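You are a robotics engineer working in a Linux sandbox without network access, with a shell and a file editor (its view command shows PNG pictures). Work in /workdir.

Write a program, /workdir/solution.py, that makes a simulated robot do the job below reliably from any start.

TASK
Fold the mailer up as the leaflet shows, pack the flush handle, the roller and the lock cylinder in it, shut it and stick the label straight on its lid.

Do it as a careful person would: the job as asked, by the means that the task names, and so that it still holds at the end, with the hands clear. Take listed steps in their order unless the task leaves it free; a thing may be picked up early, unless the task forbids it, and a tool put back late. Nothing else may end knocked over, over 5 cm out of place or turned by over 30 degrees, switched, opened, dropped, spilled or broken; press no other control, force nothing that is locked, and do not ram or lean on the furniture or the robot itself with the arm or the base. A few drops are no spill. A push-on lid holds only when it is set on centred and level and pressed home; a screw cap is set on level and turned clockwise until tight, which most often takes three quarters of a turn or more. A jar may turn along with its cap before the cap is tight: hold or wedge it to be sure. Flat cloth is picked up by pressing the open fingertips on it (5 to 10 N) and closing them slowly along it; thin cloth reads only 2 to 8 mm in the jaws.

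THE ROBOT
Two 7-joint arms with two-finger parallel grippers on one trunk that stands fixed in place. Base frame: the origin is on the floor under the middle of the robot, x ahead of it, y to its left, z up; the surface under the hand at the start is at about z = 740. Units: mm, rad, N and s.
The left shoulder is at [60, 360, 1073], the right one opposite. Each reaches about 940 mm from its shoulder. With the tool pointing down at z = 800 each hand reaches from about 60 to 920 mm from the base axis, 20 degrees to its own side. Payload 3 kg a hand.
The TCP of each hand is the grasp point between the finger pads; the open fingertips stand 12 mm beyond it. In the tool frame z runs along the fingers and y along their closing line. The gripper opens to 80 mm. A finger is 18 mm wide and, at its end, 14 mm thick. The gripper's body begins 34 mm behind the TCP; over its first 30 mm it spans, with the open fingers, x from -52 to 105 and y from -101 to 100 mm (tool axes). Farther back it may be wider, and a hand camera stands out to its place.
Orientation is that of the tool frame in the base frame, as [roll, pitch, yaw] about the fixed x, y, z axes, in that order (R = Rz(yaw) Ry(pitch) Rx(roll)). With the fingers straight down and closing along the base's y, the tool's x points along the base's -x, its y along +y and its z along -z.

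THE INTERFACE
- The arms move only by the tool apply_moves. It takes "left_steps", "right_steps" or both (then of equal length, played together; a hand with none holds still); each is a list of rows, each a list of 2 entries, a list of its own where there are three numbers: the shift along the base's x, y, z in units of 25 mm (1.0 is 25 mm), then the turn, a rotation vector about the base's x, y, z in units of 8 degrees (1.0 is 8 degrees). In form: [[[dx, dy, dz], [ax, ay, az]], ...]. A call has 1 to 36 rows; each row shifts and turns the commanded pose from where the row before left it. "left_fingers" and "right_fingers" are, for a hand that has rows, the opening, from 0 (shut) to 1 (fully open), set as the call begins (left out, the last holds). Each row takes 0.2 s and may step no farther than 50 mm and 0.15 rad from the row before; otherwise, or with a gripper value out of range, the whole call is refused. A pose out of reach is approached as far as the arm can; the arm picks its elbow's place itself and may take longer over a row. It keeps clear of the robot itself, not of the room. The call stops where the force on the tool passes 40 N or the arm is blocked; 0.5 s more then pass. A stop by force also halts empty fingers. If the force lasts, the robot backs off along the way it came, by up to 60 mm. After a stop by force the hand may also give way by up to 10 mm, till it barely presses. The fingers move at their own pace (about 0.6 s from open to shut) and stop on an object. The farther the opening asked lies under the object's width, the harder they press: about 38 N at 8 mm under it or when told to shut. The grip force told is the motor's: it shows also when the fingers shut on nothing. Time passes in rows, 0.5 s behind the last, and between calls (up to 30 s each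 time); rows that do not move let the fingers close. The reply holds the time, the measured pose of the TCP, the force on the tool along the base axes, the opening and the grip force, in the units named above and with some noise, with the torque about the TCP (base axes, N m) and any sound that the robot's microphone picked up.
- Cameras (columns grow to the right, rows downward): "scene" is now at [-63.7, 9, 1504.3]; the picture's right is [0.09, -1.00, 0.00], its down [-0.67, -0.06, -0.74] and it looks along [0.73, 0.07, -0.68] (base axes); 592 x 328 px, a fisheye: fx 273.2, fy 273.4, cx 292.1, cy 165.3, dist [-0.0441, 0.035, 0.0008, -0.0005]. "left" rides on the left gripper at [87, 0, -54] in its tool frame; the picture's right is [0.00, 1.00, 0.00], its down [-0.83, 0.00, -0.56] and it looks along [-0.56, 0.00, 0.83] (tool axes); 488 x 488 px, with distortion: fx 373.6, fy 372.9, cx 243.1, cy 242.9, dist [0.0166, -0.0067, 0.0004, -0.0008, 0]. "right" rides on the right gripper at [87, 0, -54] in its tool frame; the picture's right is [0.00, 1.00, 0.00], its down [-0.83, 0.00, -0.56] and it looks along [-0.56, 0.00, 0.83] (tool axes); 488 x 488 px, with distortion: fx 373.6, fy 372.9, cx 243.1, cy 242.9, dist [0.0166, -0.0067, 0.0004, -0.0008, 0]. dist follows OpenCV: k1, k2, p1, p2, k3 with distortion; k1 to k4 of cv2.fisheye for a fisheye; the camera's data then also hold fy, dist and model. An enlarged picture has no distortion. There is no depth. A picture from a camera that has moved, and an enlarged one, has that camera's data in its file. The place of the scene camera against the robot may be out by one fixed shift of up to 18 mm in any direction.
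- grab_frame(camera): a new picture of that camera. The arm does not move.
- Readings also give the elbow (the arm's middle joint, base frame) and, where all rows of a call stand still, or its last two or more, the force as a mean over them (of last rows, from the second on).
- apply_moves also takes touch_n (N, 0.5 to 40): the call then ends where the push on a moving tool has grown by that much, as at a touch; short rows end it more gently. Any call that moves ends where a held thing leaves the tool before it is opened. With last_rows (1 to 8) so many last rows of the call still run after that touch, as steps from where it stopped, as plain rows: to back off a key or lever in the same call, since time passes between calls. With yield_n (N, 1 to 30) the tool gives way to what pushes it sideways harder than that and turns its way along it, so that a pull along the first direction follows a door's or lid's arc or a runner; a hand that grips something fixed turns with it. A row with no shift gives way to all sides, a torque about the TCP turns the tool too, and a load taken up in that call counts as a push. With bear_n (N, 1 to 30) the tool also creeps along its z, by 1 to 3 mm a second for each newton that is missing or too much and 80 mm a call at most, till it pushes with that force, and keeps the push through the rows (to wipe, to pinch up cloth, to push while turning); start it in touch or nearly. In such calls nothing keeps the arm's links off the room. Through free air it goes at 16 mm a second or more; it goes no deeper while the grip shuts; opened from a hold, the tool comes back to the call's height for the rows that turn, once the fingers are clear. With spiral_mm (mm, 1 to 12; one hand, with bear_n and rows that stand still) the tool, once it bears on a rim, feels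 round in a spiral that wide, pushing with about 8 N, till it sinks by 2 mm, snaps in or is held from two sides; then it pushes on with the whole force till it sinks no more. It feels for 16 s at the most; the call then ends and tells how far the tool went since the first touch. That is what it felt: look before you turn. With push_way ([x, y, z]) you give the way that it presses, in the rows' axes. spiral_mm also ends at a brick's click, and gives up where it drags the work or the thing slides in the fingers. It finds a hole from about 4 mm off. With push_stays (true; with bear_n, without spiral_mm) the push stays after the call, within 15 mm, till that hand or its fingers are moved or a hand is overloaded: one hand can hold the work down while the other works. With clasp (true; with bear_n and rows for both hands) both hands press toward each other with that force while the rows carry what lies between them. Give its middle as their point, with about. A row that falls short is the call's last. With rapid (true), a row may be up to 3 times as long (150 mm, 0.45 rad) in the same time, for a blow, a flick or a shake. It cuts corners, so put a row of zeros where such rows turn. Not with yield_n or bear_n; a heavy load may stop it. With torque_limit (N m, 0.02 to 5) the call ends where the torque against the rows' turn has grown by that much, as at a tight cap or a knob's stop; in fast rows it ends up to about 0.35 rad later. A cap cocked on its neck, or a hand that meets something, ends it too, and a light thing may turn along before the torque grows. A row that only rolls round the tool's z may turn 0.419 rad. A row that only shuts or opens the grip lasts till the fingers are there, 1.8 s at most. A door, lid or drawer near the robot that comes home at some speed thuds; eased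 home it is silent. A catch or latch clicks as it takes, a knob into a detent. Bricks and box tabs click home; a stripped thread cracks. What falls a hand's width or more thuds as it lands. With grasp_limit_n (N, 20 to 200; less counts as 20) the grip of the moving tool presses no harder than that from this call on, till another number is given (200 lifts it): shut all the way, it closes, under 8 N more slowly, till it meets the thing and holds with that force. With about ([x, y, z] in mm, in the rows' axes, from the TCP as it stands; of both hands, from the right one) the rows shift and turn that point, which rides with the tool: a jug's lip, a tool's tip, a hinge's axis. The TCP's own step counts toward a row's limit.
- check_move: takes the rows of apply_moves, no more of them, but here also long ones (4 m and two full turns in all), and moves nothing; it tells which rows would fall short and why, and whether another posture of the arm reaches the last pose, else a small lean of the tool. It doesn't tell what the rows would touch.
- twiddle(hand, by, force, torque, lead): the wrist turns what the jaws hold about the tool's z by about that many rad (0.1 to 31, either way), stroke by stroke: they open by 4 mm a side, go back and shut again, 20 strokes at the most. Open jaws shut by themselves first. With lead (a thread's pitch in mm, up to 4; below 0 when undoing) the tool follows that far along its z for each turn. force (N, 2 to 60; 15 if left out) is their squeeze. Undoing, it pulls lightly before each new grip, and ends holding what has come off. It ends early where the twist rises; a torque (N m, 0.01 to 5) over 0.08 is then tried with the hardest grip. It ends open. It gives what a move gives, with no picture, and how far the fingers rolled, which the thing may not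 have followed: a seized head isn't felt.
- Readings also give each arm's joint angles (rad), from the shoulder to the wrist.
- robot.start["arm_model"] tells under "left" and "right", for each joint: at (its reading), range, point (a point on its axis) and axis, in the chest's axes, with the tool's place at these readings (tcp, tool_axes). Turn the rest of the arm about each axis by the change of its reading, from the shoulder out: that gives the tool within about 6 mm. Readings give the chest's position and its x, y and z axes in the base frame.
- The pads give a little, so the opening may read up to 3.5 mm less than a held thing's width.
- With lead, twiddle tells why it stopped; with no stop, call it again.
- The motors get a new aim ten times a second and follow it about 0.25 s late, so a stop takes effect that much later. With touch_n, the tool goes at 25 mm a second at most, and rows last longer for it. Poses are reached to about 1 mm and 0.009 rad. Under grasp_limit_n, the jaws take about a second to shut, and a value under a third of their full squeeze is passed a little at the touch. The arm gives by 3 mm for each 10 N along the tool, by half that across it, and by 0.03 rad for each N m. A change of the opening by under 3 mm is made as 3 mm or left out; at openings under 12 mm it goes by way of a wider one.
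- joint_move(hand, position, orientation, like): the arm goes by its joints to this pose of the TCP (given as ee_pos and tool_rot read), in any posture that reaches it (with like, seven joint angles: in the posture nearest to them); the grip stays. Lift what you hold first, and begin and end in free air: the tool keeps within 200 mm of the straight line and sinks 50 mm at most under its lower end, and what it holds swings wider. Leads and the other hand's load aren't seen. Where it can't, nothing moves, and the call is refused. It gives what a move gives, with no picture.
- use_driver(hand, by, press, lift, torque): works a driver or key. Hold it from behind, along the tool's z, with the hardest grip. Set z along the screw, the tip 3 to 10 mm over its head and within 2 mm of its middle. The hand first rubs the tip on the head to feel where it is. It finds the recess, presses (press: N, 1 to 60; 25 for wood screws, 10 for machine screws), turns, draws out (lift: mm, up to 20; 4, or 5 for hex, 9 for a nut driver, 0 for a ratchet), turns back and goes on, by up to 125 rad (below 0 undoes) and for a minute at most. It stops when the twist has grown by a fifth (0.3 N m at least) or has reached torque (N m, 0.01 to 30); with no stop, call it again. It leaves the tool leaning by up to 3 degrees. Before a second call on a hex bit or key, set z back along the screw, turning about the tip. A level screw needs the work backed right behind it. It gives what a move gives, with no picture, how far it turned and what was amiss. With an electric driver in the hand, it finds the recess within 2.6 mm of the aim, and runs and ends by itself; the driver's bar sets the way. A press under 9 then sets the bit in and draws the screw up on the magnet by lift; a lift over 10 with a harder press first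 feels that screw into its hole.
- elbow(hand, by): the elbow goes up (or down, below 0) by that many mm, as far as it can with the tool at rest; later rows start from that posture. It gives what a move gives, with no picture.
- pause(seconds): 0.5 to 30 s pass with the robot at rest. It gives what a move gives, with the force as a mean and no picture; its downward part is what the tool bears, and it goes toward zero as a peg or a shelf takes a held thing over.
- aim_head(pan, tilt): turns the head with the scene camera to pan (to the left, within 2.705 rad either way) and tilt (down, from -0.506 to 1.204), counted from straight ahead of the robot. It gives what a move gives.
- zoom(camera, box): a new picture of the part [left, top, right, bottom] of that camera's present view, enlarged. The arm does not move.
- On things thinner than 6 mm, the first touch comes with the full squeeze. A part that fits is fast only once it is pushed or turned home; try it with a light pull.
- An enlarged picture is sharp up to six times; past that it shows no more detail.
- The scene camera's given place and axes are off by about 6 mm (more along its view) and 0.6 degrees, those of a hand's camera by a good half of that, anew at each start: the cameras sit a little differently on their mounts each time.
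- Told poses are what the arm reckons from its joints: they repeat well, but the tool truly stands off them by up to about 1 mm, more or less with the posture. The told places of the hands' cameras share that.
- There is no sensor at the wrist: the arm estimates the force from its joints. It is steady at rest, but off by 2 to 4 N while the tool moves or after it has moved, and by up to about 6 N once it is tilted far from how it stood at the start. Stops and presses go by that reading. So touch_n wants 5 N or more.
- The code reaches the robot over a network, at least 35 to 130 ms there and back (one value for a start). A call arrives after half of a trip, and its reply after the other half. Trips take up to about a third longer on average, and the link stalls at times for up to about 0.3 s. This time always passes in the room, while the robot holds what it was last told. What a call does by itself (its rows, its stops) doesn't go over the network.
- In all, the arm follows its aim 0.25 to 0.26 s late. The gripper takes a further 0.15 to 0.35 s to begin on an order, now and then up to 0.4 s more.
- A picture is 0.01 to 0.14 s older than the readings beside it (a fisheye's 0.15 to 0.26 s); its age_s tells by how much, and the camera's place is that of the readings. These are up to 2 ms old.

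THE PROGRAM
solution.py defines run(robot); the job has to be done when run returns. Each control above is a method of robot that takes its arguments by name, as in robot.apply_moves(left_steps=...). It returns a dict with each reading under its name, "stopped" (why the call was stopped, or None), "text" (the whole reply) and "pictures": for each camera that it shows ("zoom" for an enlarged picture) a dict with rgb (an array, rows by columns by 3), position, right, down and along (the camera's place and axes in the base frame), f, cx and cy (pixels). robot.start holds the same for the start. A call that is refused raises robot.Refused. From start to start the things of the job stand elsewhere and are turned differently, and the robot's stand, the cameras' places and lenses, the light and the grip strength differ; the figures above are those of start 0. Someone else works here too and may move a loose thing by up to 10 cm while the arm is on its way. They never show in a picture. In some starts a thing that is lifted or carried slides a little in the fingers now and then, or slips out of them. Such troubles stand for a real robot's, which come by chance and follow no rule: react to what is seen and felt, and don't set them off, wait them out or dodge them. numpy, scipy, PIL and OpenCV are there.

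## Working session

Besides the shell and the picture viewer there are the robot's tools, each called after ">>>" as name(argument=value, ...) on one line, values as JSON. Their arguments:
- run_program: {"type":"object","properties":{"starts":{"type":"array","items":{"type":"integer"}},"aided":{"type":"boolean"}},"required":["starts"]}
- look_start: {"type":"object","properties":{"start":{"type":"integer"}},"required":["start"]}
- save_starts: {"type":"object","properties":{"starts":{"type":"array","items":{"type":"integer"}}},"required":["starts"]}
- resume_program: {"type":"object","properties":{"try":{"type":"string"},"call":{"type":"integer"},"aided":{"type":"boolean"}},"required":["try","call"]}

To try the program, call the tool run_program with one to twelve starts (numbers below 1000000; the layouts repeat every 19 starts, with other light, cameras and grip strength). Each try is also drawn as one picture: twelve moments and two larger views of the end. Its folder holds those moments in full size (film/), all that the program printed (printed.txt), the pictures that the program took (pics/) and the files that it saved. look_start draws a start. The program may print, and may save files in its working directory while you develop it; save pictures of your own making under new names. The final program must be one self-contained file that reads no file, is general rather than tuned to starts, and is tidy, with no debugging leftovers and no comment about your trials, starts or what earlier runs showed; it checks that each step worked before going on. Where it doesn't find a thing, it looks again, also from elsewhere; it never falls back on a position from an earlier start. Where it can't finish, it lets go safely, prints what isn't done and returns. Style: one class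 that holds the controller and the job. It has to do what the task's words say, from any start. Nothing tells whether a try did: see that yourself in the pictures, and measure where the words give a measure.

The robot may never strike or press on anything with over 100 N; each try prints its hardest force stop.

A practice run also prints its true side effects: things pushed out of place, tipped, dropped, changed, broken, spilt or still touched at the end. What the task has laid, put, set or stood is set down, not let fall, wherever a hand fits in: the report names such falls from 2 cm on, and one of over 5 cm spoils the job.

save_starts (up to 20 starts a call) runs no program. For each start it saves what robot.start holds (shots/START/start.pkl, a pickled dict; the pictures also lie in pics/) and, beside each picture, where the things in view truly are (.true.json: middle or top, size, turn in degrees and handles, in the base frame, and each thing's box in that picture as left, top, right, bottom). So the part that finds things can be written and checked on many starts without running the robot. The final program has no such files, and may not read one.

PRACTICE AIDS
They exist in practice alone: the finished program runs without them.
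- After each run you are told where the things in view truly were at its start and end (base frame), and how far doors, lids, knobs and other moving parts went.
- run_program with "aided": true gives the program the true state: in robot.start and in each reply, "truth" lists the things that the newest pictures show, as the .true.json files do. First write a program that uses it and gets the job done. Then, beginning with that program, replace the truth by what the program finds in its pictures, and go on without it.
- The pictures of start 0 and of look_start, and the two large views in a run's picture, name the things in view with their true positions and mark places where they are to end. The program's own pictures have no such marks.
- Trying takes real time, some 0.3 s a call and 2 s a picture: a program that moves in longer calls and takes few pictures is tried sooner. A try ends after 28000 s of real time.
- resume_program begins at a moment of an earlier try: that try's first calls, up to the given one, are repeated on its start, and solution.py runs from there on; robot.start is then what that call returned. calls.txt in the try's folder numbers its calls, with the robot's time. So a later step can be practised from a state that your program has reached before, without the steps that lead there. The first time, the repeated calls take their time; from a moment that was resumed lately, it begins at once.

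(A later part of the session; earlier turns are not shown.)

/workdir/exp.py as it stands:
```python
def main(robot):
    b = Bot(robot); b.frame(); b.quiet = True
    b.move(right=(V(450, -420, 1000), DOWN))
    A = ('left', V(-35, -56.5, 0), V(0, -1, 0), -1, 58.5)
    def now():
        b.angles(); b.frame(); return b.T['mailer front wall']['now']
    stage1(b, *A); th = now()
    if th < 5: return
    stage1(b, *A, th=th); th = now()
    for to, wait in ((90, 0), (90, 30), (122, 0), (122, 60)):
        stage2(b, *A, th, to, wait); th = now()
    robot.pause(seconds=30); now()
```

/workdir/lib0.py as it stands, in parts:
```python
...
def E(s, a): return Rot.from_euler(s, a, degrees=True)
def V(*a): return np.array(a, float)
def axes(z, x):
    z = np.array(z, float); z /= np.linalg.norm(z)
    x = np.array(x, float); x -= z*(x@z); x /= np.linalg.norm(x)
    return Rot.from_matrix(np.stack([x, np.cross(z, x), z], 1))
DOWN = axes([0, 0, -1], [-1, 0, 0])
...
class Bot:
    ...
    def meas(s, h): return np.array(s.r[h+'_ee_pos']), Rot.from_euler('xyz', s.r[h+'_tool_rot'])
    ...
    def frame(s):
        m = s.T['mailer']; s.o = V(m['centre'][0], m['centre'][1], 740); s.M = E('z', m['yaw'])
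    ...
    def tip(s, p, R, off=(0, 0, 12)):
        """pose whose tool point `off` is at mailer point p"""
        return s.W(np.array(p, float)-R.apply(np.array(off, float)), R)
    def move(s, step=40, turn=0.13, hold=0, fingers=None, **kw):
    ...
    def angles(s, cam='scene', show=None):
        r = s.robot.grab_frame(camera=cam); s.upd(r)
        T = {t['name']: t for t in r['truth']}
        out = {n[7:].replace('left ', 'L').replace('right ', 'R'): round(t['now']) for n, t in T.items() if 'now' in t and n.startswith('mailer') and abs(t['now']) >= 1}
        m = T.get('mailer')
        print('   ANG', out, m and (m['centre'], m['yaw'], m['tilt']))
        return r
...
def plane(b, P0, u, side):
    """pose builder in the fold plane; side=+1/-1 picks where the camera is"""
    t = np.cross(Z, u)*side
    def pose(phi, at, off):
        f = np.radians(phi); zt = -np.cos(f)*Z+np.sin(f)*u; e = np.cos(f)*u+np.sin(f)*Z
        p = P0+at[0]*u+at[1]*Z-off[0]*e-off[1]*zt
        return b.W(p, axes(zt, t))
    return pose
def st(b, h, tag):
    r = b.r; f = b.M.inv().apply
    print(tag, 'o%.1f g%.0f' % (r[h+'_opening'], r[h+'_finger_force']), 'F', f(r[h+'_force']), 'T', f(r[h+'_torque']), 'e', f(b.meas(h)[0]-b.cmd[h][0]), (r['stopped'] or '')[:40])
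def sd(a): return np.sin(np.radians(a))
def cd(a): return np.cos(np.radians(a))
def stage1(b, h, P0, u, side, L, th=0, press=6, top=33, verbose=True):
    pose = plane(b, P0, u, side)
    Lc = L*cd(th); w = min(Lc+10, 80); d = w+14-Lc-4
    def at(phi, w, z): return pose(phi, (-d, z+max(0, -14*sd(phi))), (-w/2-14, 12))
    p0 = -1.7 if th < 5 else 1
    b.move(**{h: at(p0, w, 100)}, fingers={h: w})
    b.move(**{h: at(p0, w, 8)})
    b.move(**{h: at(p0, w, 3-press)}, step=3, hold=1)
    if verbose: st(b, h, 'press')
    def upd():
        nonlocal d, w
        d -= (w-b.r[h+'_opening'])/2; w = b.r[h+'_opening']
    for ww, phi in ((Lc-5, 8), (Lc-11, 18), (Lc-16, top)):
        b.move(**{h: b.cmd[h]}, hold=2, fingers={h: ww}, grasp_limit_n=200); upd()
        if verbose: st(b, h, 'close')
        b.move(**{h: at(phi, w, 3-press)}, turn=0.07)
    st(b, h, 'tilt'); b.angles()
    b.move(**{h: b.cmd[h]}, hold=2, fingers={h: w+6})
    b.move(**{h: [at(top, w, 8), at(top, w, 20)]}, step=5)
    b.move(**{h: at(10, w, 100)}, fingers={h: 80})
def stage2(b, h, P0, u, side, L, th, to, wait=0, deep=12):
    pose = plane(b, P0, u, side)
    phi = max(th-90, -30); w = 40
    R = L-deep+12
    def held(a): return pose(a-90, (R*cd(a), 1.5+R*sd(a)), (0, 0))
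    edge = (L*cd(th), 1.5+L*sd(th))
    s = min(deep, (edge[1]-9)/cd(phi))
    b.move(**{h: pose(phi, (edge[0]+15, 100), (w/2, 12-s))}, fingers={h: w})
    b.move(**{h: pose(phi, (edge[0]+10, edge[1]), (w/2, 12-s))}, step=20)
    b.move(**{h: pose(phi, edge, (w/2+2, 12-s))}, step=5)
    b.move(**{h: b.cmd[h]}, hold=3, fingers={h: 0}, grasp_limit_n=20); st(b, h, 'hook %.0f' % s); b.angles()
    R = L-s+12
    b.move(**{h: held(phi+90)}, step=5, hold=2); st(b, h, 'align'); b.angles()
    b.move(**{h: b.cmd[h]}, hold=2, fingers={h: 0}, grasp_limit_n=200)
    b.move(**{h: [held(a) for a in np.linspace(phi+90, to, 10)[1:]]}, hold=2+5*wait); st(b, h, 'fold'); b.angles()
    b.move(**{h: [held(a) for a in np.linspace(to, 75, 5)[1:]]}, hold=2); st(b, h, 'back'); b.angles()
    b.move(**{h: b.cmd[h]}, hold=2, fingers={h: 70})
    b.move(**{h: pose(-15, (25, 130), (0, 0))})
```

>>> run_program(starts=[10], aided=true)

```text
start 10: the program ran to its end; ended at 22 s after 15 calls; force stops 0; side effects: none; picture: runs/024_start10/film.png
truly, at the start (base frame, mm): mailer middle [531.0, -124.0, 741.0], turned -86.0 degrees; flush handle middle [750.0, 133.0, 748.0], turned 94.0 degrees; mailer inside top [535.0, -124.0, 743.0], turned -86.0 degrees; roller middle [375.0, 151.0, 748.0], turned 123.0 degrees; lock cylinder middle [467.0, 181.0, 747.0], turned -46.0 degrees; label middle [656.0, -441.0, 815.0], turned -95.0 degrees; mailer right outer wall middle [541.0, -262.0, 741.0], turned to -0.0 degrees (shut 90.0, open 0.0); mailer right front ear middle [456.0, -259.0, 741.0], turned to -0.0 degrees (shut 90.0, open 0.0); mailer right wall top middle [543.0, -295.0, 741.0], turned to 0.0 degrees (shut 90.0, open 0.0); mailer front wall middle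 [446.0, -130.0, 741.0], turned to 0.0 degrees (shut 90.0, open 0.0); mailer right inner wall middle [545.0, -327.0, 741.0], turned to 0.0 degrees (shut 90.0, open 0.0); mailer right back ear middle [625.0, -248.0, 741.0], turned to 0.0 degrees (shut 90.0, open 0.0); mailer back wall middle [617.0, -118.0, 741.0], turned to -0.0 degrees (shut 90.0, open 0.0); mailer right lid wing middle [710.0, -231.0, 741.0], turned to 0.0 degrees (shut 90.0, open 0.0); mailer lid middle [701.0, -113.0, 741.0], turned to -0.0 degrees (shut 90.0, open 0.0); mailer left front ear middle [438.0, 0.0, 741.0], turned to -0.0 degrees (shut 90.0, open 0.0)
truly, at the end (base frame, mm): mailer middle [531.0, -125.0, 742.0], turned -86.0 degrees; flush handle middle [750.0, 133.0, 748.0], turned 94.0 degrees; roller middle [375.0, 151.0, 748.0], turned 123.0 degrees; lock cylinder middle [467.0, 181.0, 747.0], turned -46.0 degrees; label middle [656.0, -441.0, 815.0], turned -95.0 degrees; mailer front wall middle [445.0, -131.0, 742.0], turned to 1.1 degrees (shut 90.0, open 0.0); mailer left front ear middle [438.0, -1.0, 742.0], turned to 0.0 degrees (shut 90.0, open 0.0); mailer left outer wall middle [522.0, 13.0, 742.0], turned to 0.1 degrees (shut 90.0, open 0.0); mailer left wall top middle [519.0, 46.0, 742.0], turned to -0.0 degrees (shut 90.0, open 0.0); mailer right front ear middle [455.0, -260.0, 742.0], turned to 0.0 degrees (shut 90.0, open 0.0); mailer back wall middle [617.0, -119.0, 742.0], turned to -0.0 degrees (shut 90.0, open 0.0); mailer left inner wall middle [517.0, 78.0, 742.0], turned to -0.0 degrees (shut 90.0, open 0.0); mailer right outer wall middle [540.0, -263.0, 742.0], turned to 0.0 degrees (shut 90.0, open 0.0); mailer left back ear middle [607.0, 10.0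, 742.0], turned to 0.0 degrees (shut 90.0, open 0.0); mailer right wall top middle [543.0, -295.0, 742.0], turned to -0.0 degrees (shut 90.0, open 0.0); mailer right back ear middle [624.0, -249.0, 742.0], turned to 0.0 degrees (shut 90.0, open 0.0)
truly, parts that move: mailer right outer wall turns from 90 (shut) to 0 (open) degrees: -0 at the start, -0 to 0.1 on the way, 0 at the end; mailer right front ear turns from 90 (shut) to 0 (open) degrees: -0 at the start, -0 to -0 on the way, 0 at the end; mailer right wall top turns from 90 (shut) to 0 (open) degrees: 0 at the start, 0 to 0 on the way, -0 at the end; mailer front wall turns from 90 (shut) to 0 (open) degrees: 0 at the start, 0 to 1.1 on the way, 1.1 at the end; mailer right inner wall turns from 90 (shut) to 0 (open) degrees: 0 at the start, 0 to 0 on the way, 0 at the end; mailer right back ear turns from 90 (shut) to 0 (open) degrees: 0 at the start, 0 to 0 on the way, 0 at the end; mailer back wall turns from 90 (shut) to 0 (open) degrees: -0 at the start, -0.1 to -0 on the way, -0 at the end; mailer right lid wing turns from 90 (shut) to 0 (open) degrees: 0 at the start, 0 to 0 on the way, 0 at the end
press o67.9 g0 F [-5.  -3.9 14.3] T [-0.   0.2 -0.2] e [ 0.5 -0.2  5.8] 
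close o54.9 g3 F [-3.5 -3.4 12.1] T [ 0.3  0.1 -0.1] e [1.5 0.8 5.7] 
close o48.0 g1 F [-1.4 -1.   7.6] T [ 0.5  0.  -0.1] e [2.  2.  4.2] 
close o42.5 g0 F [-2.4  0.6  8.8] T [ 0.4 -0.1  0.1] e [1.8 2.5 4.1] 
tilt o41.5 g0 F [-3.4  0.5 12. ] T [ 0.3 -0.  -0. ] e [1.4 2.2 4.6] 
   ANG {'front wall': 1} ([531.0, -125.0, 741.0], -86.0, 0)
   ANG {'front wall': 1} ([531.0, -125.0, 742.0], -86.0, 0)
```

```bash
cd /workdir && python3 - <<'EOF'
s=open('/workdir/lib0.py').read()
a=s.index("def stage1(")
e=s.index("def stage2(")
s=s[:a]+'''def stage1(b, h, P0, u, side, L, th=0, press=7, top=33, verbose=True):
    pose = plane(b, P0, u, side)
    Lc = L*cd(th); w = min(Lc+8, 76); d = w+14-Lc-5
    def at(phi, w, z): return pose(phi, (-d, z+max(0, -14*sd(phi))), (-w/2-14, 12))
    p0 = -2.1 if th < 5 else 1
    b.move(**{h: at(p0, w, 100)}, fingers={h: w})
    b.move(**{h: at(p0, w, 8)})
    w = b.r[h+'_opening']
    b.move(**{h: at(p0, w, 3.5)}, step=3)
    d += 7
    b.move(**{h: at(p0, w, 3.5)}, step=4)
    b.move(**{h: at(p0, w, 3-press)}, step=3)
    d += 4
    b.move(**{h: at(p0, w, 3-press)}, step=3)
    if verbose: st(b, h, 'press')
    def upd():
        nonlocal d, w
        d -= (w-b.r[h+'_opening'])/2; w = b.r[h+'_opening']
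    for ww, phi in ((Lc-2, 8), (Lc-9, 18), (Lc-16, top)):
        b.move(**{h: b.cmd[h]}, hold=2, fingers={h: ww}, grasp_limit_n=200); upd()
        if verbose: st(b, h, 'close')
        b.move(**{h: at(phi, w, 3-press)}, turn=0.07)
    st(b, h, 'tilt'); b.angles()
    b.move(**{h: at(top, w, 3-press+2)})
    b.move(**{h: b.cmd[h]}, hold=2, fingers={h: w+8})
    d -= 6
    b.move(**{h: [at(top, w, 8), at(top, w, 20)]}, step=5)
    b.move(**{h: at(10, w, 100)}, fingers={h: 80})
'''+s[e:]
open('/workdir/lib0.py','w').write(s)
EOF
cat lib0.py exp.py > solution.py
```

```text
(no output)
```

>>> run_program(starts=[10], aided=true)

```text
start 10: the program ran to its end; ended at 25 s after 19 calls; force stops 0; side effects: none; picture: runs/025_start10/film.png
truly, at the start (base frame, mm): mailer middle [531.0, -124.0, 741.0], turned -86.0 degrees; flush handle middle [750.0, 133.0, 748.0], turned 94.0 degrees; mailer inside top [535.0, -124.0, 743.0], turned -86.0 degrees; roller middle [375.0, 151.0, 748.0], turned 123.0 degrees; lock cylinder middle [467.0, 181.0, 747.0], turned -46.0 degrees; label middle [656.0, -441.0, 815.0], turned -95.0 degrees; mailer right outer wall middle [541.0, -262.0, 741.0], turned to -0.0 degrees (shut 90.0, open 0.0); mailer right front ear middle [456.0, -259.0, 741.0], turned to -0.0 degrees (shut 90.0, open 0.0); mailer right wall top middle [543.0, -295.0, 741.0], turned to 0.0 degrees (shut 90.0, open 0.0); mailer front wall middle [446.0, -130.0, 741.0], turned to 0.0 degrees (shut 90.0, open 0.0); mailer right inner wall middle [545.0, -327.0, 741.0], turned to 0.0 degrees (shut 90.0, open 0.0); mailer right back ear middle [625.0, -248.0, 741.0], turned to 0.0 degrees (shut 90.0, open 0.0); mailer back wall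 middle [617.0, -118.0, 741.0], turned to -0.0 degrees (shut 90.0, open 0.0); mailer right lid wing middle [710.0, -231.0, 741.0], turned to 0.0 degrees (shut 90.0, open 0.0); mailer lid middle [701.0, -113.0, 741.0], turned to -0.0 degrees (shut 90.0, open 0.0); mailer left front ear middle [438.0, 0.0, 741.0], turned to -0.0 degrees (shut 90.0, open 0.0)
truly, at the end (base frame, mm): mailer middle [536.0, -124.0, 742.0], turned -86.0 degrees; flush handle middle [750.0, 133.0, 748.0], turned 94.0 degrees; roller middle [375.0, 151.0, 748.0], turned 123.0 degrees; lock cylinder middle [467.0, 181.0, 747.0], turned -46.0 degrees; label middle [656.0, -441.0, 815.0], turned -95.0 degrees; mailer front wall middle [451.0, -130.0, 742.0], turned to 1.1 degrees (shut 90.0, open 0.0); mailer left front ear middle [443.0, -1.0, 742.0], turned to 0.1 degrees (shut 90.0, open 0.0); mailer left outer wall middle [527.0, 13.0, 742.0], turned to 0.1 degrees (shut 90.0, open 0.0); mailer left wall top middle [524.0, 46.0, 742.0], turned to 0.0 degrees (shut 90.0, open 0.0); mailer right front ear middle [461.0, -260.0, 742.0], turned to 0.2 degrees (shut 90.0, open 0.0); mailer back wall middle [622.0, -118.0, 742.0], turned to -0.0 degrees (shut 90.0, open 0.0); mailer left inner wall middle [522.0, 78.0, 742.0], turned to -0.0 degrees (shut 90.0, open 0.0); mailer right outer wall middle [546.0, -262.0, 742.0], turned to 0.1 degrees (shut 90.0, open 0.0); mailer left back ear middle [612.0, 11.0, 742.0], turned to 0.0 degrees (shut 90.0, open 0.0); mailer right wall top middle [548.0, -295.0, 742.0], turned to -0.0 degrees (shut 90.0, open 0.0); mailer right back ear middle [630.0, -248.0, 742.0], turned to 0.3 degrees (shut 90.0, open 0.0)
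truly, parts that move: mailer right outer wall turns from 90 (shut) to 0 (open) degrees: -0 at the start, -0 to 0.2 on the way, 0.1 at the end; mailer right front ear turns from 90 (shut) to 0 (open) degrees: -0 at the start, -0 to 0.2 on the way, 0.2 at the end; mailer right wall top turns from 90 (shut) to 0 (open) degrees: 0 at the start, 0 to 0 on the way, -0 at the end; mailer front wall turns from 90 (shut) to 0 (open) degrees: 0 at the start, 0 to 1.1 on the way, 1.1 at the end; mailer right inner wall turns from 90 (shut) to 0 (open) degrees: 0 at the start, 0 to 0 on the way, 0 at the end; mailer right back ear turns from 90 (shut) to 0 (open) degrees: 0 at the start, 0 to 0.3 on the way, 0.3 at the end; mailer back wall turns from 90 (shut) to 0 (open) degrees: -0 at the start, -0.1 to -0 on the way, -0 at the end; mailer right lid wing turns from 90 (shut) to 0 (open) degrees: 0 at the start, 0 to 0 on the way, 0 at the end
press o66.3 g2 F [-6.5 -8.3 17.7] T [-0.1 -0.  -0.1] e [ 1.3 -2.2  7. ] 
close o56.7 g1 F [-2.  -4.9 14.8] T [0.3 0.1 0.1] e [1.9 0.  6.9] 
close o49.6 g0 F [ 1.4 -1.7  9.4] T [ 0.3 -0.   0. ] e [1.9 1.8 5.1] 
close o41.9 g0 F [ 0.2 -0.1 10. ] T [ 0.4  0.2 -0.1] e [1.7 2.6 4.8] 
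tilt o41.5 g0 F [ 0.3  1.7 11. ] T [ 0.2  0.1 -0.1] e [1.7 2.5 5.6] 
   ANG {'front wall': 1} ([539.0, -125.0, 741.0], -86.0, 0)
   ANG {'front wall': 1} ([536.0, -124.0, 742.0], -86.0, 0)
```

```bash
cd /workdir && python3 - <<'EOF'
s=open('/workdir/lib0.py').read()
s=s.replace("press=7, top=33, verbose=True","press=9, top=33, verbose=True, first=5, p0=-1.9")
s=s.replace("    p0 = -2.1 if th < 5 else 1\n","    if th > 5: p0 = 1\n")
s=s.replace("""    d += 4
    b.move(**{h: at(p0, w, 3-press)}, step=3)
""","")
s=s.replace("((Lc-2, 8), (Lc-9, 18), (Lc-16, top))","((Lc-first, 8), (Lc-16, top))")
open('/workdir/lib0.py','w').write(s)
EOF
cat > exp.py <<'EOF'
def main(robot):
    b = Bot(robot); b.frame(); b.quiet = True
    b.move(right=(V(450, -420, 1000), DOWN))
    R = axes([0, 0, -1], [-1, 0, 0]); h = 'left'
    b.move(left=b.tip([-30, 0, 100], R), fingers={h: 70})
    b.move(left=b.tip([-30, 0, 8], R), hold=2); st(b, h, 'free')
    b.move(left=b.tip([-30, 0, -3], R), step=3, hold=2); st(b, h, 'press')
    for w in (60, 40):
        b.move(left=b.cmd[h], hold=3, fingers={h: w}); st(b, h, 'close %d' % w)
    for y in (4, 8, 20, 0):
        b.move(left=b.tip([-30, y, -3], R), step=3, hold=2); st(b, h, 'drag %d' % y)
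        if y == 20: b.angles()
    b.move(left=b.tip([-30, 0, 30], R)); b.move(left=b.tip([-30, -160, 30], R))
    b.move(left=b.tip([-30, -160, 5], R), hold=2); st(b, h, 'free')
    b.move(left=b.tip([-30, -160, -6], R), step=3, hold=2); st(b, h, 'table')
    for y in (8, 0):
        b.move(left=b.tip([-30, -160+y, -6], R), step=3, hold=2); st(b, h, 'drag %d' % y)
    b.move(left=b.tip([-30, -160, 100], R))
    A = ('left', V(-35, -56.5, 0), V(0, -1, 0), -1, 58.5)
    def now():
        b.angles(); b.frame(); return b.T['mailer front wall']['now']
    now()
    for kw in (dict(), dict(first=8), dict(first=5, p0=-1.2)):
        stage1(b, *A, **kw); th = now()
        if th > 5: break
    else: return
    stage1(b, *A, th=th); th = now()
    for to, wait in ((90, 0), (90, 30), (122, 0), (122, 60)):
        stage2(b, *A, th, to, wait); th = now()
    robot.pause(seconds=30); now()
EOF
cat lib0.py exp.py > solution.py
```

```text
(no output)
```

>>> run_program(starts=[10], aided=true)

```text
start 10: the program ran to its end; ended at 36 s after 25 calls; force stops 1, the hardest at 40 N; side effects: sp box front is still touched; picture: runs/026_start10/film.png
truly, at the start (base frame, mm): mailer middle [531.0, -124.0, 741.0], turned -86.0 degrees; flush handle middle [750.0, 133.0, 748.0], turned 94.0 degrees; mailer inside top [535.0, -124.0, 743.0], turned -86.0 degrees; roller middle [375.0, 151.0, 748.0], turned 123.0 degrees; lock cylinder middle [467.0, 181.0, 747.0], turned -46.0 degrees; label middle [656.0, -441.0, 815.0], turned -95.0 degrees; mailer right outer wall middle [541.0, -262.0, 741.0], turned to -0.0 degrees (shut 90.0, open 0.0); mailer right front ear middle [456.0, -259.0, 741.0], turned to -0.0 degrees (shut 90.0, open 0.0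); mailer right wall top middle [543.0, -295.0, 741.0], turned to 0.0 degrees (shut 90.0, open 0.0); mailer front wall middle [446.0, -130.0, 741.0], turned to 0.0 degrees (shut 90.0, open 0.0); mailer right inner wall middle [545.0, -327.0, 741.0], turned to 0.0 degrees (shut 90.0, open 0.0); mailer right back ear middle [625.0, -248.0, 741.0], turned to 0.0 degrees (shut 90.0, open 0.0); mailer back wall middle [617.0, -118.0, 741.0], turned to -0.0 degrees (shut 90.0, open 0.0); mailer right lid wing middle [710.0, -231.0, 741.0], turned to 0.0 degrees (shut 90.0, open 0.0); mailer lid middle [701.0, -113.0, 741.0], turned to -0.0 degrees (shut 90.0, open 0.0); mailer left front ear middle [438.0, 0.0, 741.0], turned to -0.0 degrees (shut 90.0, open 0.0)
truly, at the end (base frame, mm): mailer middle [540.0, -126.0, 742.0], turned -86.0 degrees; flush handle middle [750.0, 133.0, 748.0], turned 94.0 degrees; roller middle [375.0, 151.0, 748.0], turned 123.0 degrees; lock cylinder middle [467.0, 181.0, 747.0], turned -46.0 degrees; label middle [656.0, -441.0, 815.0], turned -95.0 degrees; mailer front wall middle [454.0, -132.0, 741.0], turned to 0.0 degrees (shut 90.0, open 0.0); mailer left front ear middle [446.0, -3.0, 742.0], turned to 0.1 degrees (shut 90.0, open 0.0); mailer left outer wall middle [530.0, 12.0, 742.0], turned to 0.5 degrees (shut 90.0, open 0.0); mailer left wall top middle [527.0, 44.0, 742.0], turned to -0.0 degrees (shut 90.0, open 0.0); mailer right front ear middle [465.0, -262.0, 742.0], turned to 0.2 degrees (shut 90.0, open 0.0); mailer back wall middle [626.0, -119.0, 742.0], turned to -0.0 degrees (shut 90.0, open 0.0); mailer left inner wall middle [525.0, 77.0, 742.0], turned to -0.0 degrees (shut 90.0, open 0.0); mailer right outer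 wall middle [550.0, -264.0, 742.0], turned to 0.6 degrees (shut 90.0, open 0.0); mailer left back ear middle [615.0, 10.0, 742.0], turned to 0.0 degrees (shut 90.0, open 0.0); mailer right wall top middle [553.0, -296.0, 742.0], turned to -0.0 degrees (shut 90.0, open 0.0); mailer right back ear middle [634.0, -249.0, 742.0], turned to 0.0 degrees (shut 90.0, open 0.0)
truly, parts that move: mailer right outer wall turns from 90 (shut) to 0 (open) degrees: -0 at the start, -0 to 0.6 on the way, 0.6 at the end; mailer right front ear turns from 90 (shut) to 0 (open) degrees: -0 at the start, -0 to 0.2 on the way, 0.2 at the end; mailer right wall top turns from 90 (shut) to 0 (open) degrees: 0 at the start, 0 to 0 on the way, -0 at the end; mailer front wall turns from 90 (shut) to 0 (open) degrees: 0 at the start, 0 to 0.1 on the way, 0 at the end; mailer right inner wall turns from 90 (shut) to 0 (open) degrees: 0 at the start, 0 to 0 on the way, 0 at the end; mailer right back ear turns from 90 (shut) to 0 (open) degrees: 0 at the start, 0 to 0 on the way, 0 at the end; mailer back wall turns from 90 (shut) to 0 (open) degrees: -0 at the start, -0 to -0 on the way, -0 at the end; mailer right lid wing turns from 90 (shut) to 0 (open) degrees: 0 at the start, 0 to 0 on the way, 0 at the end
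free o70.1 g0 F [-1.4  1.2  0.1] T [-0.3 -0.  -0. ] e [ 0.1 -0.5  0.2] 
press o70.1 g0 F [-2.2 -2.3 12.2] T [-0.1  0.  -0. ] e [0.8 0.1 6.2] 
close 60 o60.5 g1 F [-2.4 -3.4 12.5] T [-0.1 -0.   0. ] e [ 1.  -0.1  6.2] 
close 40 o39.7 g0 F [-1.  -1.9 11.9] T [0.  0.2 0.1] e [1.1 0.  6.2] 
drag 4 o39.7 g0 F [-1.9 -3.5 11.3] T [-0.1  0.   0.1] e [ 1.8 -0.4  6.1] 
drag 8 o39.7 g0 F [-2.1 -5.  11.6] T [-0.2  0.   0.1] e [ 1.9 -1.4  6. ] 
drag 20 o39.4 g0 F [-1.7 -5.2 13.8] T [-0.2 -0.2  0. ] e [ 1.8 -2.   6.2] 
   ANG {} ([541.0, -125.0, 741.0], -86.0, 0)
drag 0 o39.7 g0 F [-3.9  0.4 10.8] T [-0.  0. -0.] e [0.4 1.5 6.1] 
free o39.7 g0 F [ 0.3 -1.   1.3] T [ 0.   0.1 -0.1] e [-0.1 -1.  -0.1] 
table o39.7 g1 F [-4.8 -3.8 14.9] T [-0.2  0.1 -0.1] e [ 0.  -0.9  6.3] 
drag 8 o39.7 g0 F [-5.4 -1.8 14.1] T [-0.  0. -0.] e [ 0.8 -0.5  6.3] 
drag 0 o38.8 g0 F [-1.3  2.8 11.9] T [-0.1  0.3 -0.1] e [0.9 2.3 6.3] 
   ANG {} ([531.0, -126.0, 742.0], -86.0, 0)
press o66.7 g1 F [-8.9 -6.  20.5] T [ 0.  -0.1  0. ] e [ 0.4 -0.7  8.9] 
l p[-33.8 -79.5   1.9] e[1.2 0.2 9. ] F[-3.2  0.5 -0.3] o53.6 stopped in row 1 (left hand): the force on the tool passed its limit at 40 N (the readings are from after the stop); the commanded pose is now the measured one 
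ABORT
```

```bash
cd /workdir
cat > exp.py <<'EOF'
def main(robot):
    b = Bot(robot); b.frame(); b.quiet = True
    Rh = E('y', 30)*axes([0, 0, -1], [-1, 0, 0])
    Rl = E('x', 3.5)*axes([0, 0, -1], [-1, 0, 0])
    X = -55
    pad = (0, -40, 12)
    print(Rl.apply(pad), Rl.apply((0, 40, 12)))
    b.move(right=b.tip([65, 3, 150], Rh), left=b.tip([X, -125, 150], Rl, pad), fingers={'left': 80, 'right': 76})
    b.move(right=b.tip([65, 3, 12], Rh), left=b.tip([X, -125, 6], Rl, pad))
    H = b.tip([65, 3, -2], Rh)
    b.move(right=H, left=b.tip([X, -121, 0.3], Rl, pad), step=3, hold=2); st(b, 'right', 'hold'); st(b, 'left', 'down')
    def arc(q, pre=5): return b.tip([X, -56.5+pre-58.5*cd(q), 0.3+58*sd(q)], Rl, pad)
    b.move(right=H, left=arc(0), step=3, hold=1); st(b, 'left', 'pre')
    b.move(right=H, left=[arc(q) for q in np.linspace(0, 20, 6)[1:]], step=5, hold=1); st(b, 'left', '20'); b.angles()
    if b.T['mailer front wall']['now'] < 10: return
    b.move(right=H, left=[arc(q, 5-(q-20)/8) for q in np.linspace(20, 45, 6)[1:]], step=5, hold=1); st(b, 'left', '45'); b.angles()
    def push(y, z): return b.tip([X, y, z], Rl, pad)
    b.move(right=H, left=[push(-100, 25), push(-115, 12)], step=8, hold=2); b.angles()
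    for path, wait in (([(-95, 15), (-75, 35), (-58, 35)], 0), ([(-95, 25), (-75, 35), (-58, 35)], 150), ([(-95, 25), (-75, 35), (-58, 35), (-35, 35)], 0), ([(-85, 25), (-58, 35), (-35, 35), (-15, 25)], 0)):
        b.move(right=H, left=[push(*p) for p in path], step=8, hold=2+wait); st(b, 'left', 'at'); b.angles()
        b.move(right=H, left=[push(*p) for p in path[::-1]]+[push(-112, 15)], step=12, hold=2); b.angles()
    b.move(right=H, left=b.cmd['left'], hold=150); b.angles()
EOF
cat lib0.py exp.py > solution.py
```

```text
(no output)
```

>>> run_program(starts=[10], aided=true)

```text
start 10: the program ran to its end; ended at 11 s after 6 calls; force stops 0; side effects: sp box is still touched; picture: runs/027_start10/film.png
truly, at the start (base frame, mm): mailer middle [531.0, -124.0, 741.0], turned -86.0 degrees; flush handle middle [750.0, 133.0, 748.0], turned 94.0 degrees; mailer inside top [535.0, -124.0, 743.0], turned -86.0 degrees; roller middle [375.0, 151.0, 748.0], turned 123.0 degrees; lock cylinder middle [467.0, 181.0, 747.0], turned -46.0 degrees; label middle [656.0, -441.0, 815.0], turned -95.0 degrees; mailer right outer wall middle [541.0, -262.0, 741.0], turned to -0.0 degrees (shut 90.0, open 0.0); mailer right front ear middle [456.0, -259.0, 741.0], turned to -0.0 degrees (shut 90.0, open 0.0); mailer right wall top middle [543.0, -295.0, 741.0], turned to 0.0 degrees (shut 90.0, open 0.0); mailer front wall middle [446.0, -130.0, 741.0], turned to 0.0 degrees (shut 90.0, open 0.0); mailer right inner wall middle [545.0, -327.0, 741.0], turned to 0.0 degrees (shut 90.0, open 0.0); mailer right back ear middle [625.0, -248.0, 741.0], turned to 0.0 degrees (shut 90.0, open 0.0); mailer back wall middle [617.0, -118.0, 741.0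], turned to -0.0 degrees (shut 90.0, open 0.0); mailer right lid wing middle [710.0, -231.0, 741.0], turned to 0.0 degrees (shut 90.0, open 0.0); mailer lid middle [701.0, -113.0, 741.0], turned to -0.0 degrees (shut 90.0, open 0.0); mailer left front ear middle [438.0, 0.0, 741.0], turned to -0.0 degrees (shut 90.0, open 0.0)
truly, at the end (base frame, mm): mailer middle [534.0, -124.0, 741.0], turned -87.0 degrees; flush handle middle [750.0, 133.0, 748.0], turned 94.0 degrees; mailer inside top [538.0, -124.0, 743.0], turned -87.0 degrees; roller middle [375.0, 151.0, 748.0], turned 123.0 degrees; lock cylinder middle [467.0, 181.0, 747.0], turned -46.0 degrees; label middle [656.0, -441.0, 815.0], turned -95.0 degrees; mailer front wall middle [448.0, -129.0, 742.0], turned to 0.5 degrees (shut 90.0, open 0.0); mailer left front ear middle [442.0, 0.0, 742.0], turned to 0.0 degrees (shut 90.0, open 0.0); mailer right front ear middle [456.0, -259.0, 742.0], turned to 0.0 degrees (shut 90.0, open 0.0); mailer back wall middle [620.0, -120.0, 741.0], turned to 0.0 degrees (shut 90.0, open 0.0); mailer left outer wall middle [526.0, 13.0, 742.0], turned to 0.0 degrees (shut 90.0, open 0.0); mailer right inner wall middle [545.0, -327.0, 742.0], turned to -0.0 degrees (shut 90.0, open 0.0); mailer left wall top middle [524.0, 46.0, 742.0], turned to -0.0 degrees (shut 90.0, open 0.0); mailer left inner wall middle [522.0, 78.0, 742.0], turned to -0.0 degrees (shut 90.0, open 0.0); mailer right lid wing middle [711.0, -233.0, 742.0], turned to 0.0 degrees (shut 90.0, open 0.0); mailer left back ear middle [611.0, 10.0, 742.0], turned to -0.0 degrees (shut 90.0, open 0.0)
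truly, parts that move: mailer right outer wall turns from 90 (shut) to 0 (open) degrees: -0 at the start, -0 to -0 on the way, 0 at the end; mailer right front ear turns from 90 (shut) to 0 (open) degrees: -0 at the start, -0 to -0 on the way, 0 at the end; mailer right wall top turns from 90 (shut) to 0 (open) degrees: 0 at the start, 0 to 0 on the way, -0 at the end; mailer front wall turns from 90 (shut) to 0 (open) degrees: 0 at the start, 0 to 0.5 on the way, 0.5 at the end; mailer right inner wall turns from 90 (shut) to 0 (open) degrees: 0 at the start, 0 to 0 on the way, -0 at the end; mailer right back ear turns from 90 (shut) to 0 (open) degrees: 0 at the start, 0 to 0 on the way, 0 at the end; mailer back wall turns from 90 (shut) to 0 (open) degrees: -0 at the start, -0 to -0 on the way, 0 at the end; mailer right lid wing turns from 90 (shut) to 0 (open) degrees: 0 at the start, 0 to 0 on the way, 0 at the end
[  0.  -39.2 -14.4] [ 0.  40.7 -9.5]
hold o76.0 g0 F [-1.8 -5.7 26. ] T [-0.4  0.1  0.2] e [-0.3  0.1  9.4] 
down o80.0 g0 F [-1.7  0.9  1. ] T [-0.4 -0.2 -0.2] e [-0.7 -0.2  0.5] 
pre o80.0 g0 F [-3.7 -9.3  2.4] T [-0.1 -0.1 -0.2] e [-0.9 -2.6  0.4] 
20 o80.0 g0 F [-0.4 -1.9 -2.5] T [ 0.1  0.1 -0.1] e [-0.7 -0.5 -0.2] 
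   ANG {} ([534.0, -124.0, 741.0], -87.0, 0)
```

```bash
cd /workdir && cat > exp.py <<'EOF'
def main(robot):
    b = Bot(robot); b.frame(); b.quiet = True
    Rh = E('y', 30)*axes([0, 0, -1], [-1, 0, 0])
    R0 = axes([0, 0, -1], [-1, 0, 0])
    X = -50
    b.move(right=b.tip([65, 3, 150], Rh), left=b.tip([X, -125, 150], R0), fingers={'left': 0, 'right': 76})
    b.move(right=b.tip([65, 3, 12], Rh), left=b.tip([X, -145, 20], R0))
    H = b.tip([65, 3, -1], Rh)
    b.move(right=H, left=b.cmd['left'], step=3, hold=1); st(b, 'right', 'hold')
    def test(name, R, off, w, z, pre=5, rise=7, step=2):
        r = robot.grab_frame(camera='scene'); b.upd(r); b.frame()
        a0 = b.T['mailer front wall']['now']
        P = lambda y, zz: b.tip([X, y, zz], R, off)
        b.move(right=H, left=P(-122, 20), fingers={'left': w}, hold=2)
        b.move(right=H, left=[P(-122, z), P(-115+pre, z)], step=4, hold=1)
        f = b.M.inv().apply; e = f(b.meas('left')[0]-b.cmd['left'][0]); F = f(b.r['left_force'])
        b.move(right=H, left=P(-115+pre, z+rise), step=step)
        r = robot.grab_frame(camera='scene'); b.upd(r)
        print(name, 'e', e, 'F', F, '-> e', f(b.meas('left')[0]-b.cmd['left'][0]), a0, b.T['mailer front wall']['now'])
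        b.move(right=H, left=[P(-115+pre-3, z), P(-122, z), P(-122, 20)], step=4)
    test('closed back', R0, (0, 14, 12), 0, 0)
    test('open back', R0, (0, 24, 12), 20, 0)
    test('closed back z1', R0, (0, 14, 12), 0, 1.3)
    test('closed back z-2', R0, (0, 14, 12), 0, -2)
    test('closed back lean out', E('x', 4)*R0, (0, 14, 12), 0, 2)
    test('closed back lean in', E('x', -4)*R0, (0, 14, 12), 0, 0)
    test('pad z-1', E('x', 3.5)*R0, (0, -40, 12), 80, -1)
    test('pad fast', E('x', 3.5)*R0, (0, -40, 12), 80, 0, step=8)
    test('pad steep', E('x', 12)*R0, (0, -40, 12), 80, 2)
    test('closed back', R0, (0, 14, 12), 0, 0)
EOF
cat lib0.py exp.py > solution.py
```

```text
(no output)
```

>>> run_program(starts=[10], aided=true)

```text
start 10: the program ran to its end; ended at 34 s after 24 calls; force stops 1, the hardest at 40 N; side effects: sp box is still touched; picture: runs/028_start10/film.png
truly, at the start (base frame, mm): mailer middle [531.0, -124.0, 741.0], turned -86.0 degrees; flush handle middle [750.0, 133.0, 748.0], turned 94.0 degrees; mailer inside top [535.0, -124.0, 743.0], turned -86.0 degrees; roller middle [375.0, 151.0, 748.0], turned 123.0 degrees; lock cylinder middle [467.0, 181.0, 747.0], turned -46.0 degrees; label middle [656.0, -441.0, 815.0], turned -95.0 degrees; mailer right outer wall middle [541.0, -262.0, 741.0], turned to -0.0 degrees (shut 90.0, open 0.0); mailer right front ear middle [456.0, -259.0, 741.0], turned to -0.0 degrees (shut 90.0, open 0.0); mailer right wall top middle [543.0, -295.0, 741.0], turned to 0.0 degrees (shut 90.0, open 0.0); mailer front wall middle [446.0, -130.0, 741.0], turned to 0.0 degrees (shut 90.0, open 0.0); mailer right inner wall middle [545.0, -327.0, 741.0], turned to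 0.0 degrees (shut 90.0, open 0.0); mailer right back ear middle [625.0, -248.0, 741.0], turned to 0.0 degrees (shut 90.0, open 0.0); mailer back wall middle [617.0, -118.0, 741.0], turned to -0.0 degrees (shut 90.0, open 0.0); mailer right lid wing middle [710.0, -231.0, 741.0], turned to 0.0 degrees (shut 90.0, open 0.0); mailer lid middle [701.0, -113.0, 741.0], turned to -0.0 degrees (shut 90.0, open 0.0); mailer left front ear middle [438.0, 0.0, 741.0], turned to -0.0 degrees (shut 90.0, open 0.0)
truly, at the end (base frame, mm): mailer middle [535.0, -125.0, 741.0], turned -87.0 degrees; flush handle middle [750.0, 133.0, 748.0], turned 94.0 degrees; mailer inside top [539.0, -125.0, 743.0], turned -87.0 degrees; roller middle [375.0, 151.0, 748.0], turned 123.0 degrees; lock cylinder middle [467.0, 181.0, 747.0], turned -46.0 degrees; label middle [656.0, -441.0, 815.0], turned -95.0 degrees; mailer front wall middle [450.0, -129.0, 742.0], turned to 1.2 degrees (shut 90.0, open 0.0); mailer right front ear middle [457.0, -259.0, 742.0], turned to 0.0 degrees (shut 90.0, open 0.0); mailer back wall middle [621.0, -121.0, 742.0], turned to 0.0 degrees (shut 90.0, open 0.0); mailer right inner wall middle [545.0, -328.0, 742.0], turned to -0.0 degrees (shut 90.0, open 0.0); mailer left outer wall middle [529.0, 13.0, 742.0], turned to 0.0 degrees (shut 90.0, open 0.0); mailer right lid wing middle [712.0, -235.0, 742.0], turned to 0.0 degrees (shut 90.0, open 0.0); mailer left wall top middle [527.0, 46.0, 742.0], turned to -0.0 degrees (shut 90.0, open 0.0); mailer lid middle [706.0, -117.0, 742.0], turned to -0.0 degrees (shut 90.0, open 0.0); mailer left inner wall middle [526.0, 78.0, 742.0], turned to -0.0 degrees (shut 90.0, open 0.0); mailer left back ear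 middle [614.0, 9.0, 742.0], turned to 0.0 degrees (shut 90.0, open 0.0)
truly, parts that move: mailer right outer wall turns from 90 (shut) to 0 (open) degrees: -0 at the start, -0 to -0 on the way, 0 at the end; mailer right front ear turns from 90 (shut) to 0 (open) degrees: -0 at the start, -0 to -0 on the way, 0 at the end; mailer right wall top turns from 90 (shut) to 0 (open) degrees: 0 at the start, 0 to 0 on the way, -0 at the end; mailer front wall turns from 90 (shut) to 0 (open) degrees: 0 at the start, 0 to 6.5 on the way, 1.2 at the end; mailer right inner wall turns from 90 (shut) to 0 (open) degrees: 0 at the start, 0 to 0 on the way, -0 at the end; mailer right back ear turns from 90 (shut) to 0 (open) degrees: 0 at the start, 0 to 0 on the way, 0 at the end; mailer back wall turns from 90 (shut) to 0 (open) degrees: -0 at the start, -0 to -0 on the way, 0 at the end; mailer right lid wing turns from 90 (shut) to 0 (open) degrees: 0 at the start, 0 to 0 on the way, 0 at the end
hold o76.0 g0 F [-0.7 -6.7 24.9] T [-0.2  0.   0.2] e [-0.1  0.1  8.3] 
closed back e [-0.1 -2.8  0.2] F [-2.5 -6.1  3.1] -> e [-1.  -1.4 -0.8] 0.0 5.1
open back e [-0.1 -3.8  0.4] F [-2.1 -7.9  2.2] -> e [-0.7 -2.2 -1.1] 1.2 6.5
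closed back z1 e [-0.8 -3.4 -0.6] F [-5.4 -7.4  1. ] -> e [-0.8 -2.8 -1.6] 1.3 6.1
l p[ -49.9 -133.7    0.3] e[ 0.1 -9.7  2.3] F[-0.2  0.4  0. ] o8.1 | r p[64.6  3.   7.8] e[0.9 2.7 8.8] F[-1.3 -0.2  2.7] o76.0 stopped in row 10 (left hand): the force on the tool passed its limit at 40 N (the readings are from after the stop); the commanded pose is now the measured one 
ABORT
```

```bash
cd /workdir
cat > exp.py <<'EOF'
def main(robot):
    b = Bot(robot); b.frame(); b.quiet = True
    Rh = E('y', 30)*axes([0, 0, -1], [-1, 0, 0])
    R0 = axes([0, 0, -1], [-1, 0, 0])
    X = -50; off = (0, 24, 12)
    b.move(right=b.tip([65, 3, 150], Rh), left=b.tip([X, -125, 150], R0, off), fingers={'left': 20, 'right': 76})
    b.move(right=b.tip([65, 3, 12], Rh), left=b.tip([X, -122, 20], R0, off))
    H = b.tip([65, 3, 0], Rh)
    P = lambda y, z: b.tip([X, y, z], R0, off)
    b.move(right=H, left=P(-122, 0.5), step=3, hold=1); st(b, 'right', 'hold')
    def arc(q, pre): return P(-56.5+pre-58.5*cd(q), 0.5+57*sd(q))
    b.move(right=H, left=arc(0, 5), step=3, hold=1)
    b.move(right=H, left=[arc(q, 5) for q in np.linspace(0, 20, 6)[1:]], step=3, hold=1); st(b, 'left', '20'); b.angles()
    if b.T['mailer front wall']['now'] < 10: return
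    b.frame()
    b.move(right=H, left=[arc(q, 3-(q-20)/10) for q in np.linspace(20, 50, 6)[1:]], step=5, hold=1); st(b, 'left', '50'); b.angles()
    b.move(right=H, left=[P(-100, 30), P(-118, 12)], step=8, hold=2); b.angles()
    def at(q, r=45): return P(-56.5-r*cd(q)-1.5*sd(q), max(1.5+r*sd(q), 20))
    for q, wait in ((90, 0), (90, 150), (120, 0), (150, 0), (150, 150)):
        th = b.T['mailer front wall']['now']; b.frame()
        path = [P(-58-58.5*cd(a), 58.5*sd(a)-8) if a < 85 else at(a) for a in np.linspace(th-5, q, 10)]
        b.move(right=H, left=path, step=8, hold=2+wait); st(b, 'left', 'at'); b.angles()
        b.move(right=H, left=path[::-1]+[P(-118, 20)], step=12, hold=2); b.angles()
    b.move(right=H, left=b.cmd['left'], hold=150); b.angles()
EOF
cat lib0.py exp.py > solution.py
```

```text
(no output)
```

>>> run_program(starts=[10], aided=true)

```text
start 10: the program ran to its end; ended at 8 s after 4 calls; force stops 1, the hardest at 40 N; side effects: sp box is still touched; picture: runs/029_start10/film.png
truly, at the start (base frame, mm): mailer middle [531.0, -124.0, 741.0], turned -86.0 degrees; flush handle middle [750.0, 133.0, 748.0], turned 94.0 degrees; mailer inside top [535.0, -124.0, 743.0], turned -86.0 degrees; roller middle [375.0, 151.0, 748.0], turned 123.0 degrees; lock cylinder middle [467.0, 181.0, 747.0], turned -46.0 degrees; label middle [656.0, -441.0, 815.0], turned -95.0 degrees; mailer right outer wall middle [541.0, -262.0, 741.0], turned to -0.0 degrees (shut 90.0, open 0.0); mailer right front ear middle [456.0, -259.0, 741.0], turned to -0.0 degrees (shut 90.0, open 0.0); mailer right wall top middle [543.0, -295.0, 741.0], turned to 0.0 degrees (shut 90.0, open 0.0); mailer front wall middle [446.0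, -130.0, 741.0], turned to 0.0 degrees (shut 90.0, open 0.0); mailer right inner wall middle [545.0, -327.0, 741.0], turned to 0.0 degrees (shut 90.0, open 0.0); mailer right back ear middle [625.0, -248.0, 741.0], turned to 0.0 degrees (shut 90.0, open 0.0); mailer back wall middle [617.0, -118.0, 741.0], turned to -0.0 degrees (shut 90.0, open 0.0); mailer right lid wing middle [710.0, -231.0, 741.0], turned to 0.0 degrees (shut 90.0, open 0.0); mailer lid middle [701.0, -113.0, 741.0], turned to -0.0 degrees (shut 90.0, open 0.0); mailer left front ear middle [438.0, 0.0, 741.0], turned to -0.0 degrees (shut 90.0, open 0.0)
truly, at the end (base frame, mm): mailer middle [533.0, -125.0, 741.0], turned -86.0 degrees; flush handle middle [750.0, 133.0, 748.0], turned 94.0 degrees; mailer inside top [537.0, -125.0, 743.0], turned -86.0 degrees; roller middle [375.0, 151.0, 748.0], turned 123.0 degrees; lock cylinder middle [467.0, 181.0, 747.0], turned -46.0 degrees; label middle [656.0, -441.0, 815.0], turned -95.0 degrees; mailer front wall middle [448.0, -130.0, 742.0], turned to 0.0 degrees (shut 90.0, open 0.0); mailer right front ear middle [457.0, -260.0, 742.0], turned to 0.0 degrees (shut 90.0, open 0.0); mailer back wall middle [619.0, -119.0, 742.0], turned to 0.0 degrees (shut 90.0, open 0.0); mailer right inner wall middle [546.0, -328.0, 742.0], turned to -0.0 degrees (shut 90.0, open 0.0); mailer left outer wall middle [525.0, 13.0, 742.0], turned to 0.0 degrees (shut 90.0, open 0.0); mailer right lid wing middle [711.0, -233.0, 742.0], turned to 0.0 degrees (shut 90.0, open 0.0); mailer lid middle [703.0, -114.0, 742.0], turned to -0.0 degrees (shut 90.0, open 0.0); mailer left wall top middle [523.0, 46.0, 742.0], turned to -0.0 degrees (shut 90.0, open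 0.0); mailer left inner wall middle [521.0, 78.0, 742.0], turned to -0.0 degrees (shut 90.0, open 0.0); mailer left back ear middle [610.0, 10.0, 742.0], turned to 0.0 degrees (shut 90.0, open 0.0)
truly, parts that move: mailer right outer wall turns from 90 (shut) to 0 (open) degrees: -0 at the start, -0 to -0 on the way, 0 at the end; mailer right front ear turns from 90 (shut) to 0 (open) degrees: -0 at the start, -0 to -0 on the way, 0 at the end; mailer right wall top turns from 90 (shut) to 0 (open) degrees: 0 at the start, 0 to 0 on the way, -0 at the end; mailer front wall turns from 90 (shut) to 0 (open) degrees: 0 at the start, 0 to 0 on the way, 0 at the end; mailer right inner wall turns from 90 (shut) to 0 (open) degrees: 0 at the start, 0 to 0 on the way, -0 at the end; mailer right back ear turns from 90 (shut) to 0 (open) degrees: 0 at the start, 0 to 0 on the way, 0 at the end; mailer back wall turns from 90 (shut) to 0 (open) degrees: -0 at the start, -0 to -0 on the way, 0 at the end; mailer right lid wing turns from 90 (shut) to 0 (open) degrees: 0 at the start, 0 to 0 on the way, 0 at the end
hold o76.0 g0 F [-1.3 -6.1 21.3] T [-0.1  0.   0.1] e [0.1 0.1 7.4] 
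l p[ -51.1 -137.7    0.3] e[-1.1 -3.8 -0.2] F[-0.3  0.3  0.4] o20.5 | r p[65.7  3.6  7.9] e[0.7 0.6 7.9] F[ 0.7 -0.   3.3] o76.0 stopped in row 5 (right hand): the force on the tool passed its limit at 40 N (the readings are from after the stop); the commanded pose is now the measured one 
ABORT
```

```bash
cd /workdir
sed -i 's/H = b.tip(\[65, 3, 0\], Rh)/H = b.tip([65, 3, 3], Rh)/' exp.py && cat lib0.py exp.py > solution.py
```

```text
(no output)
```

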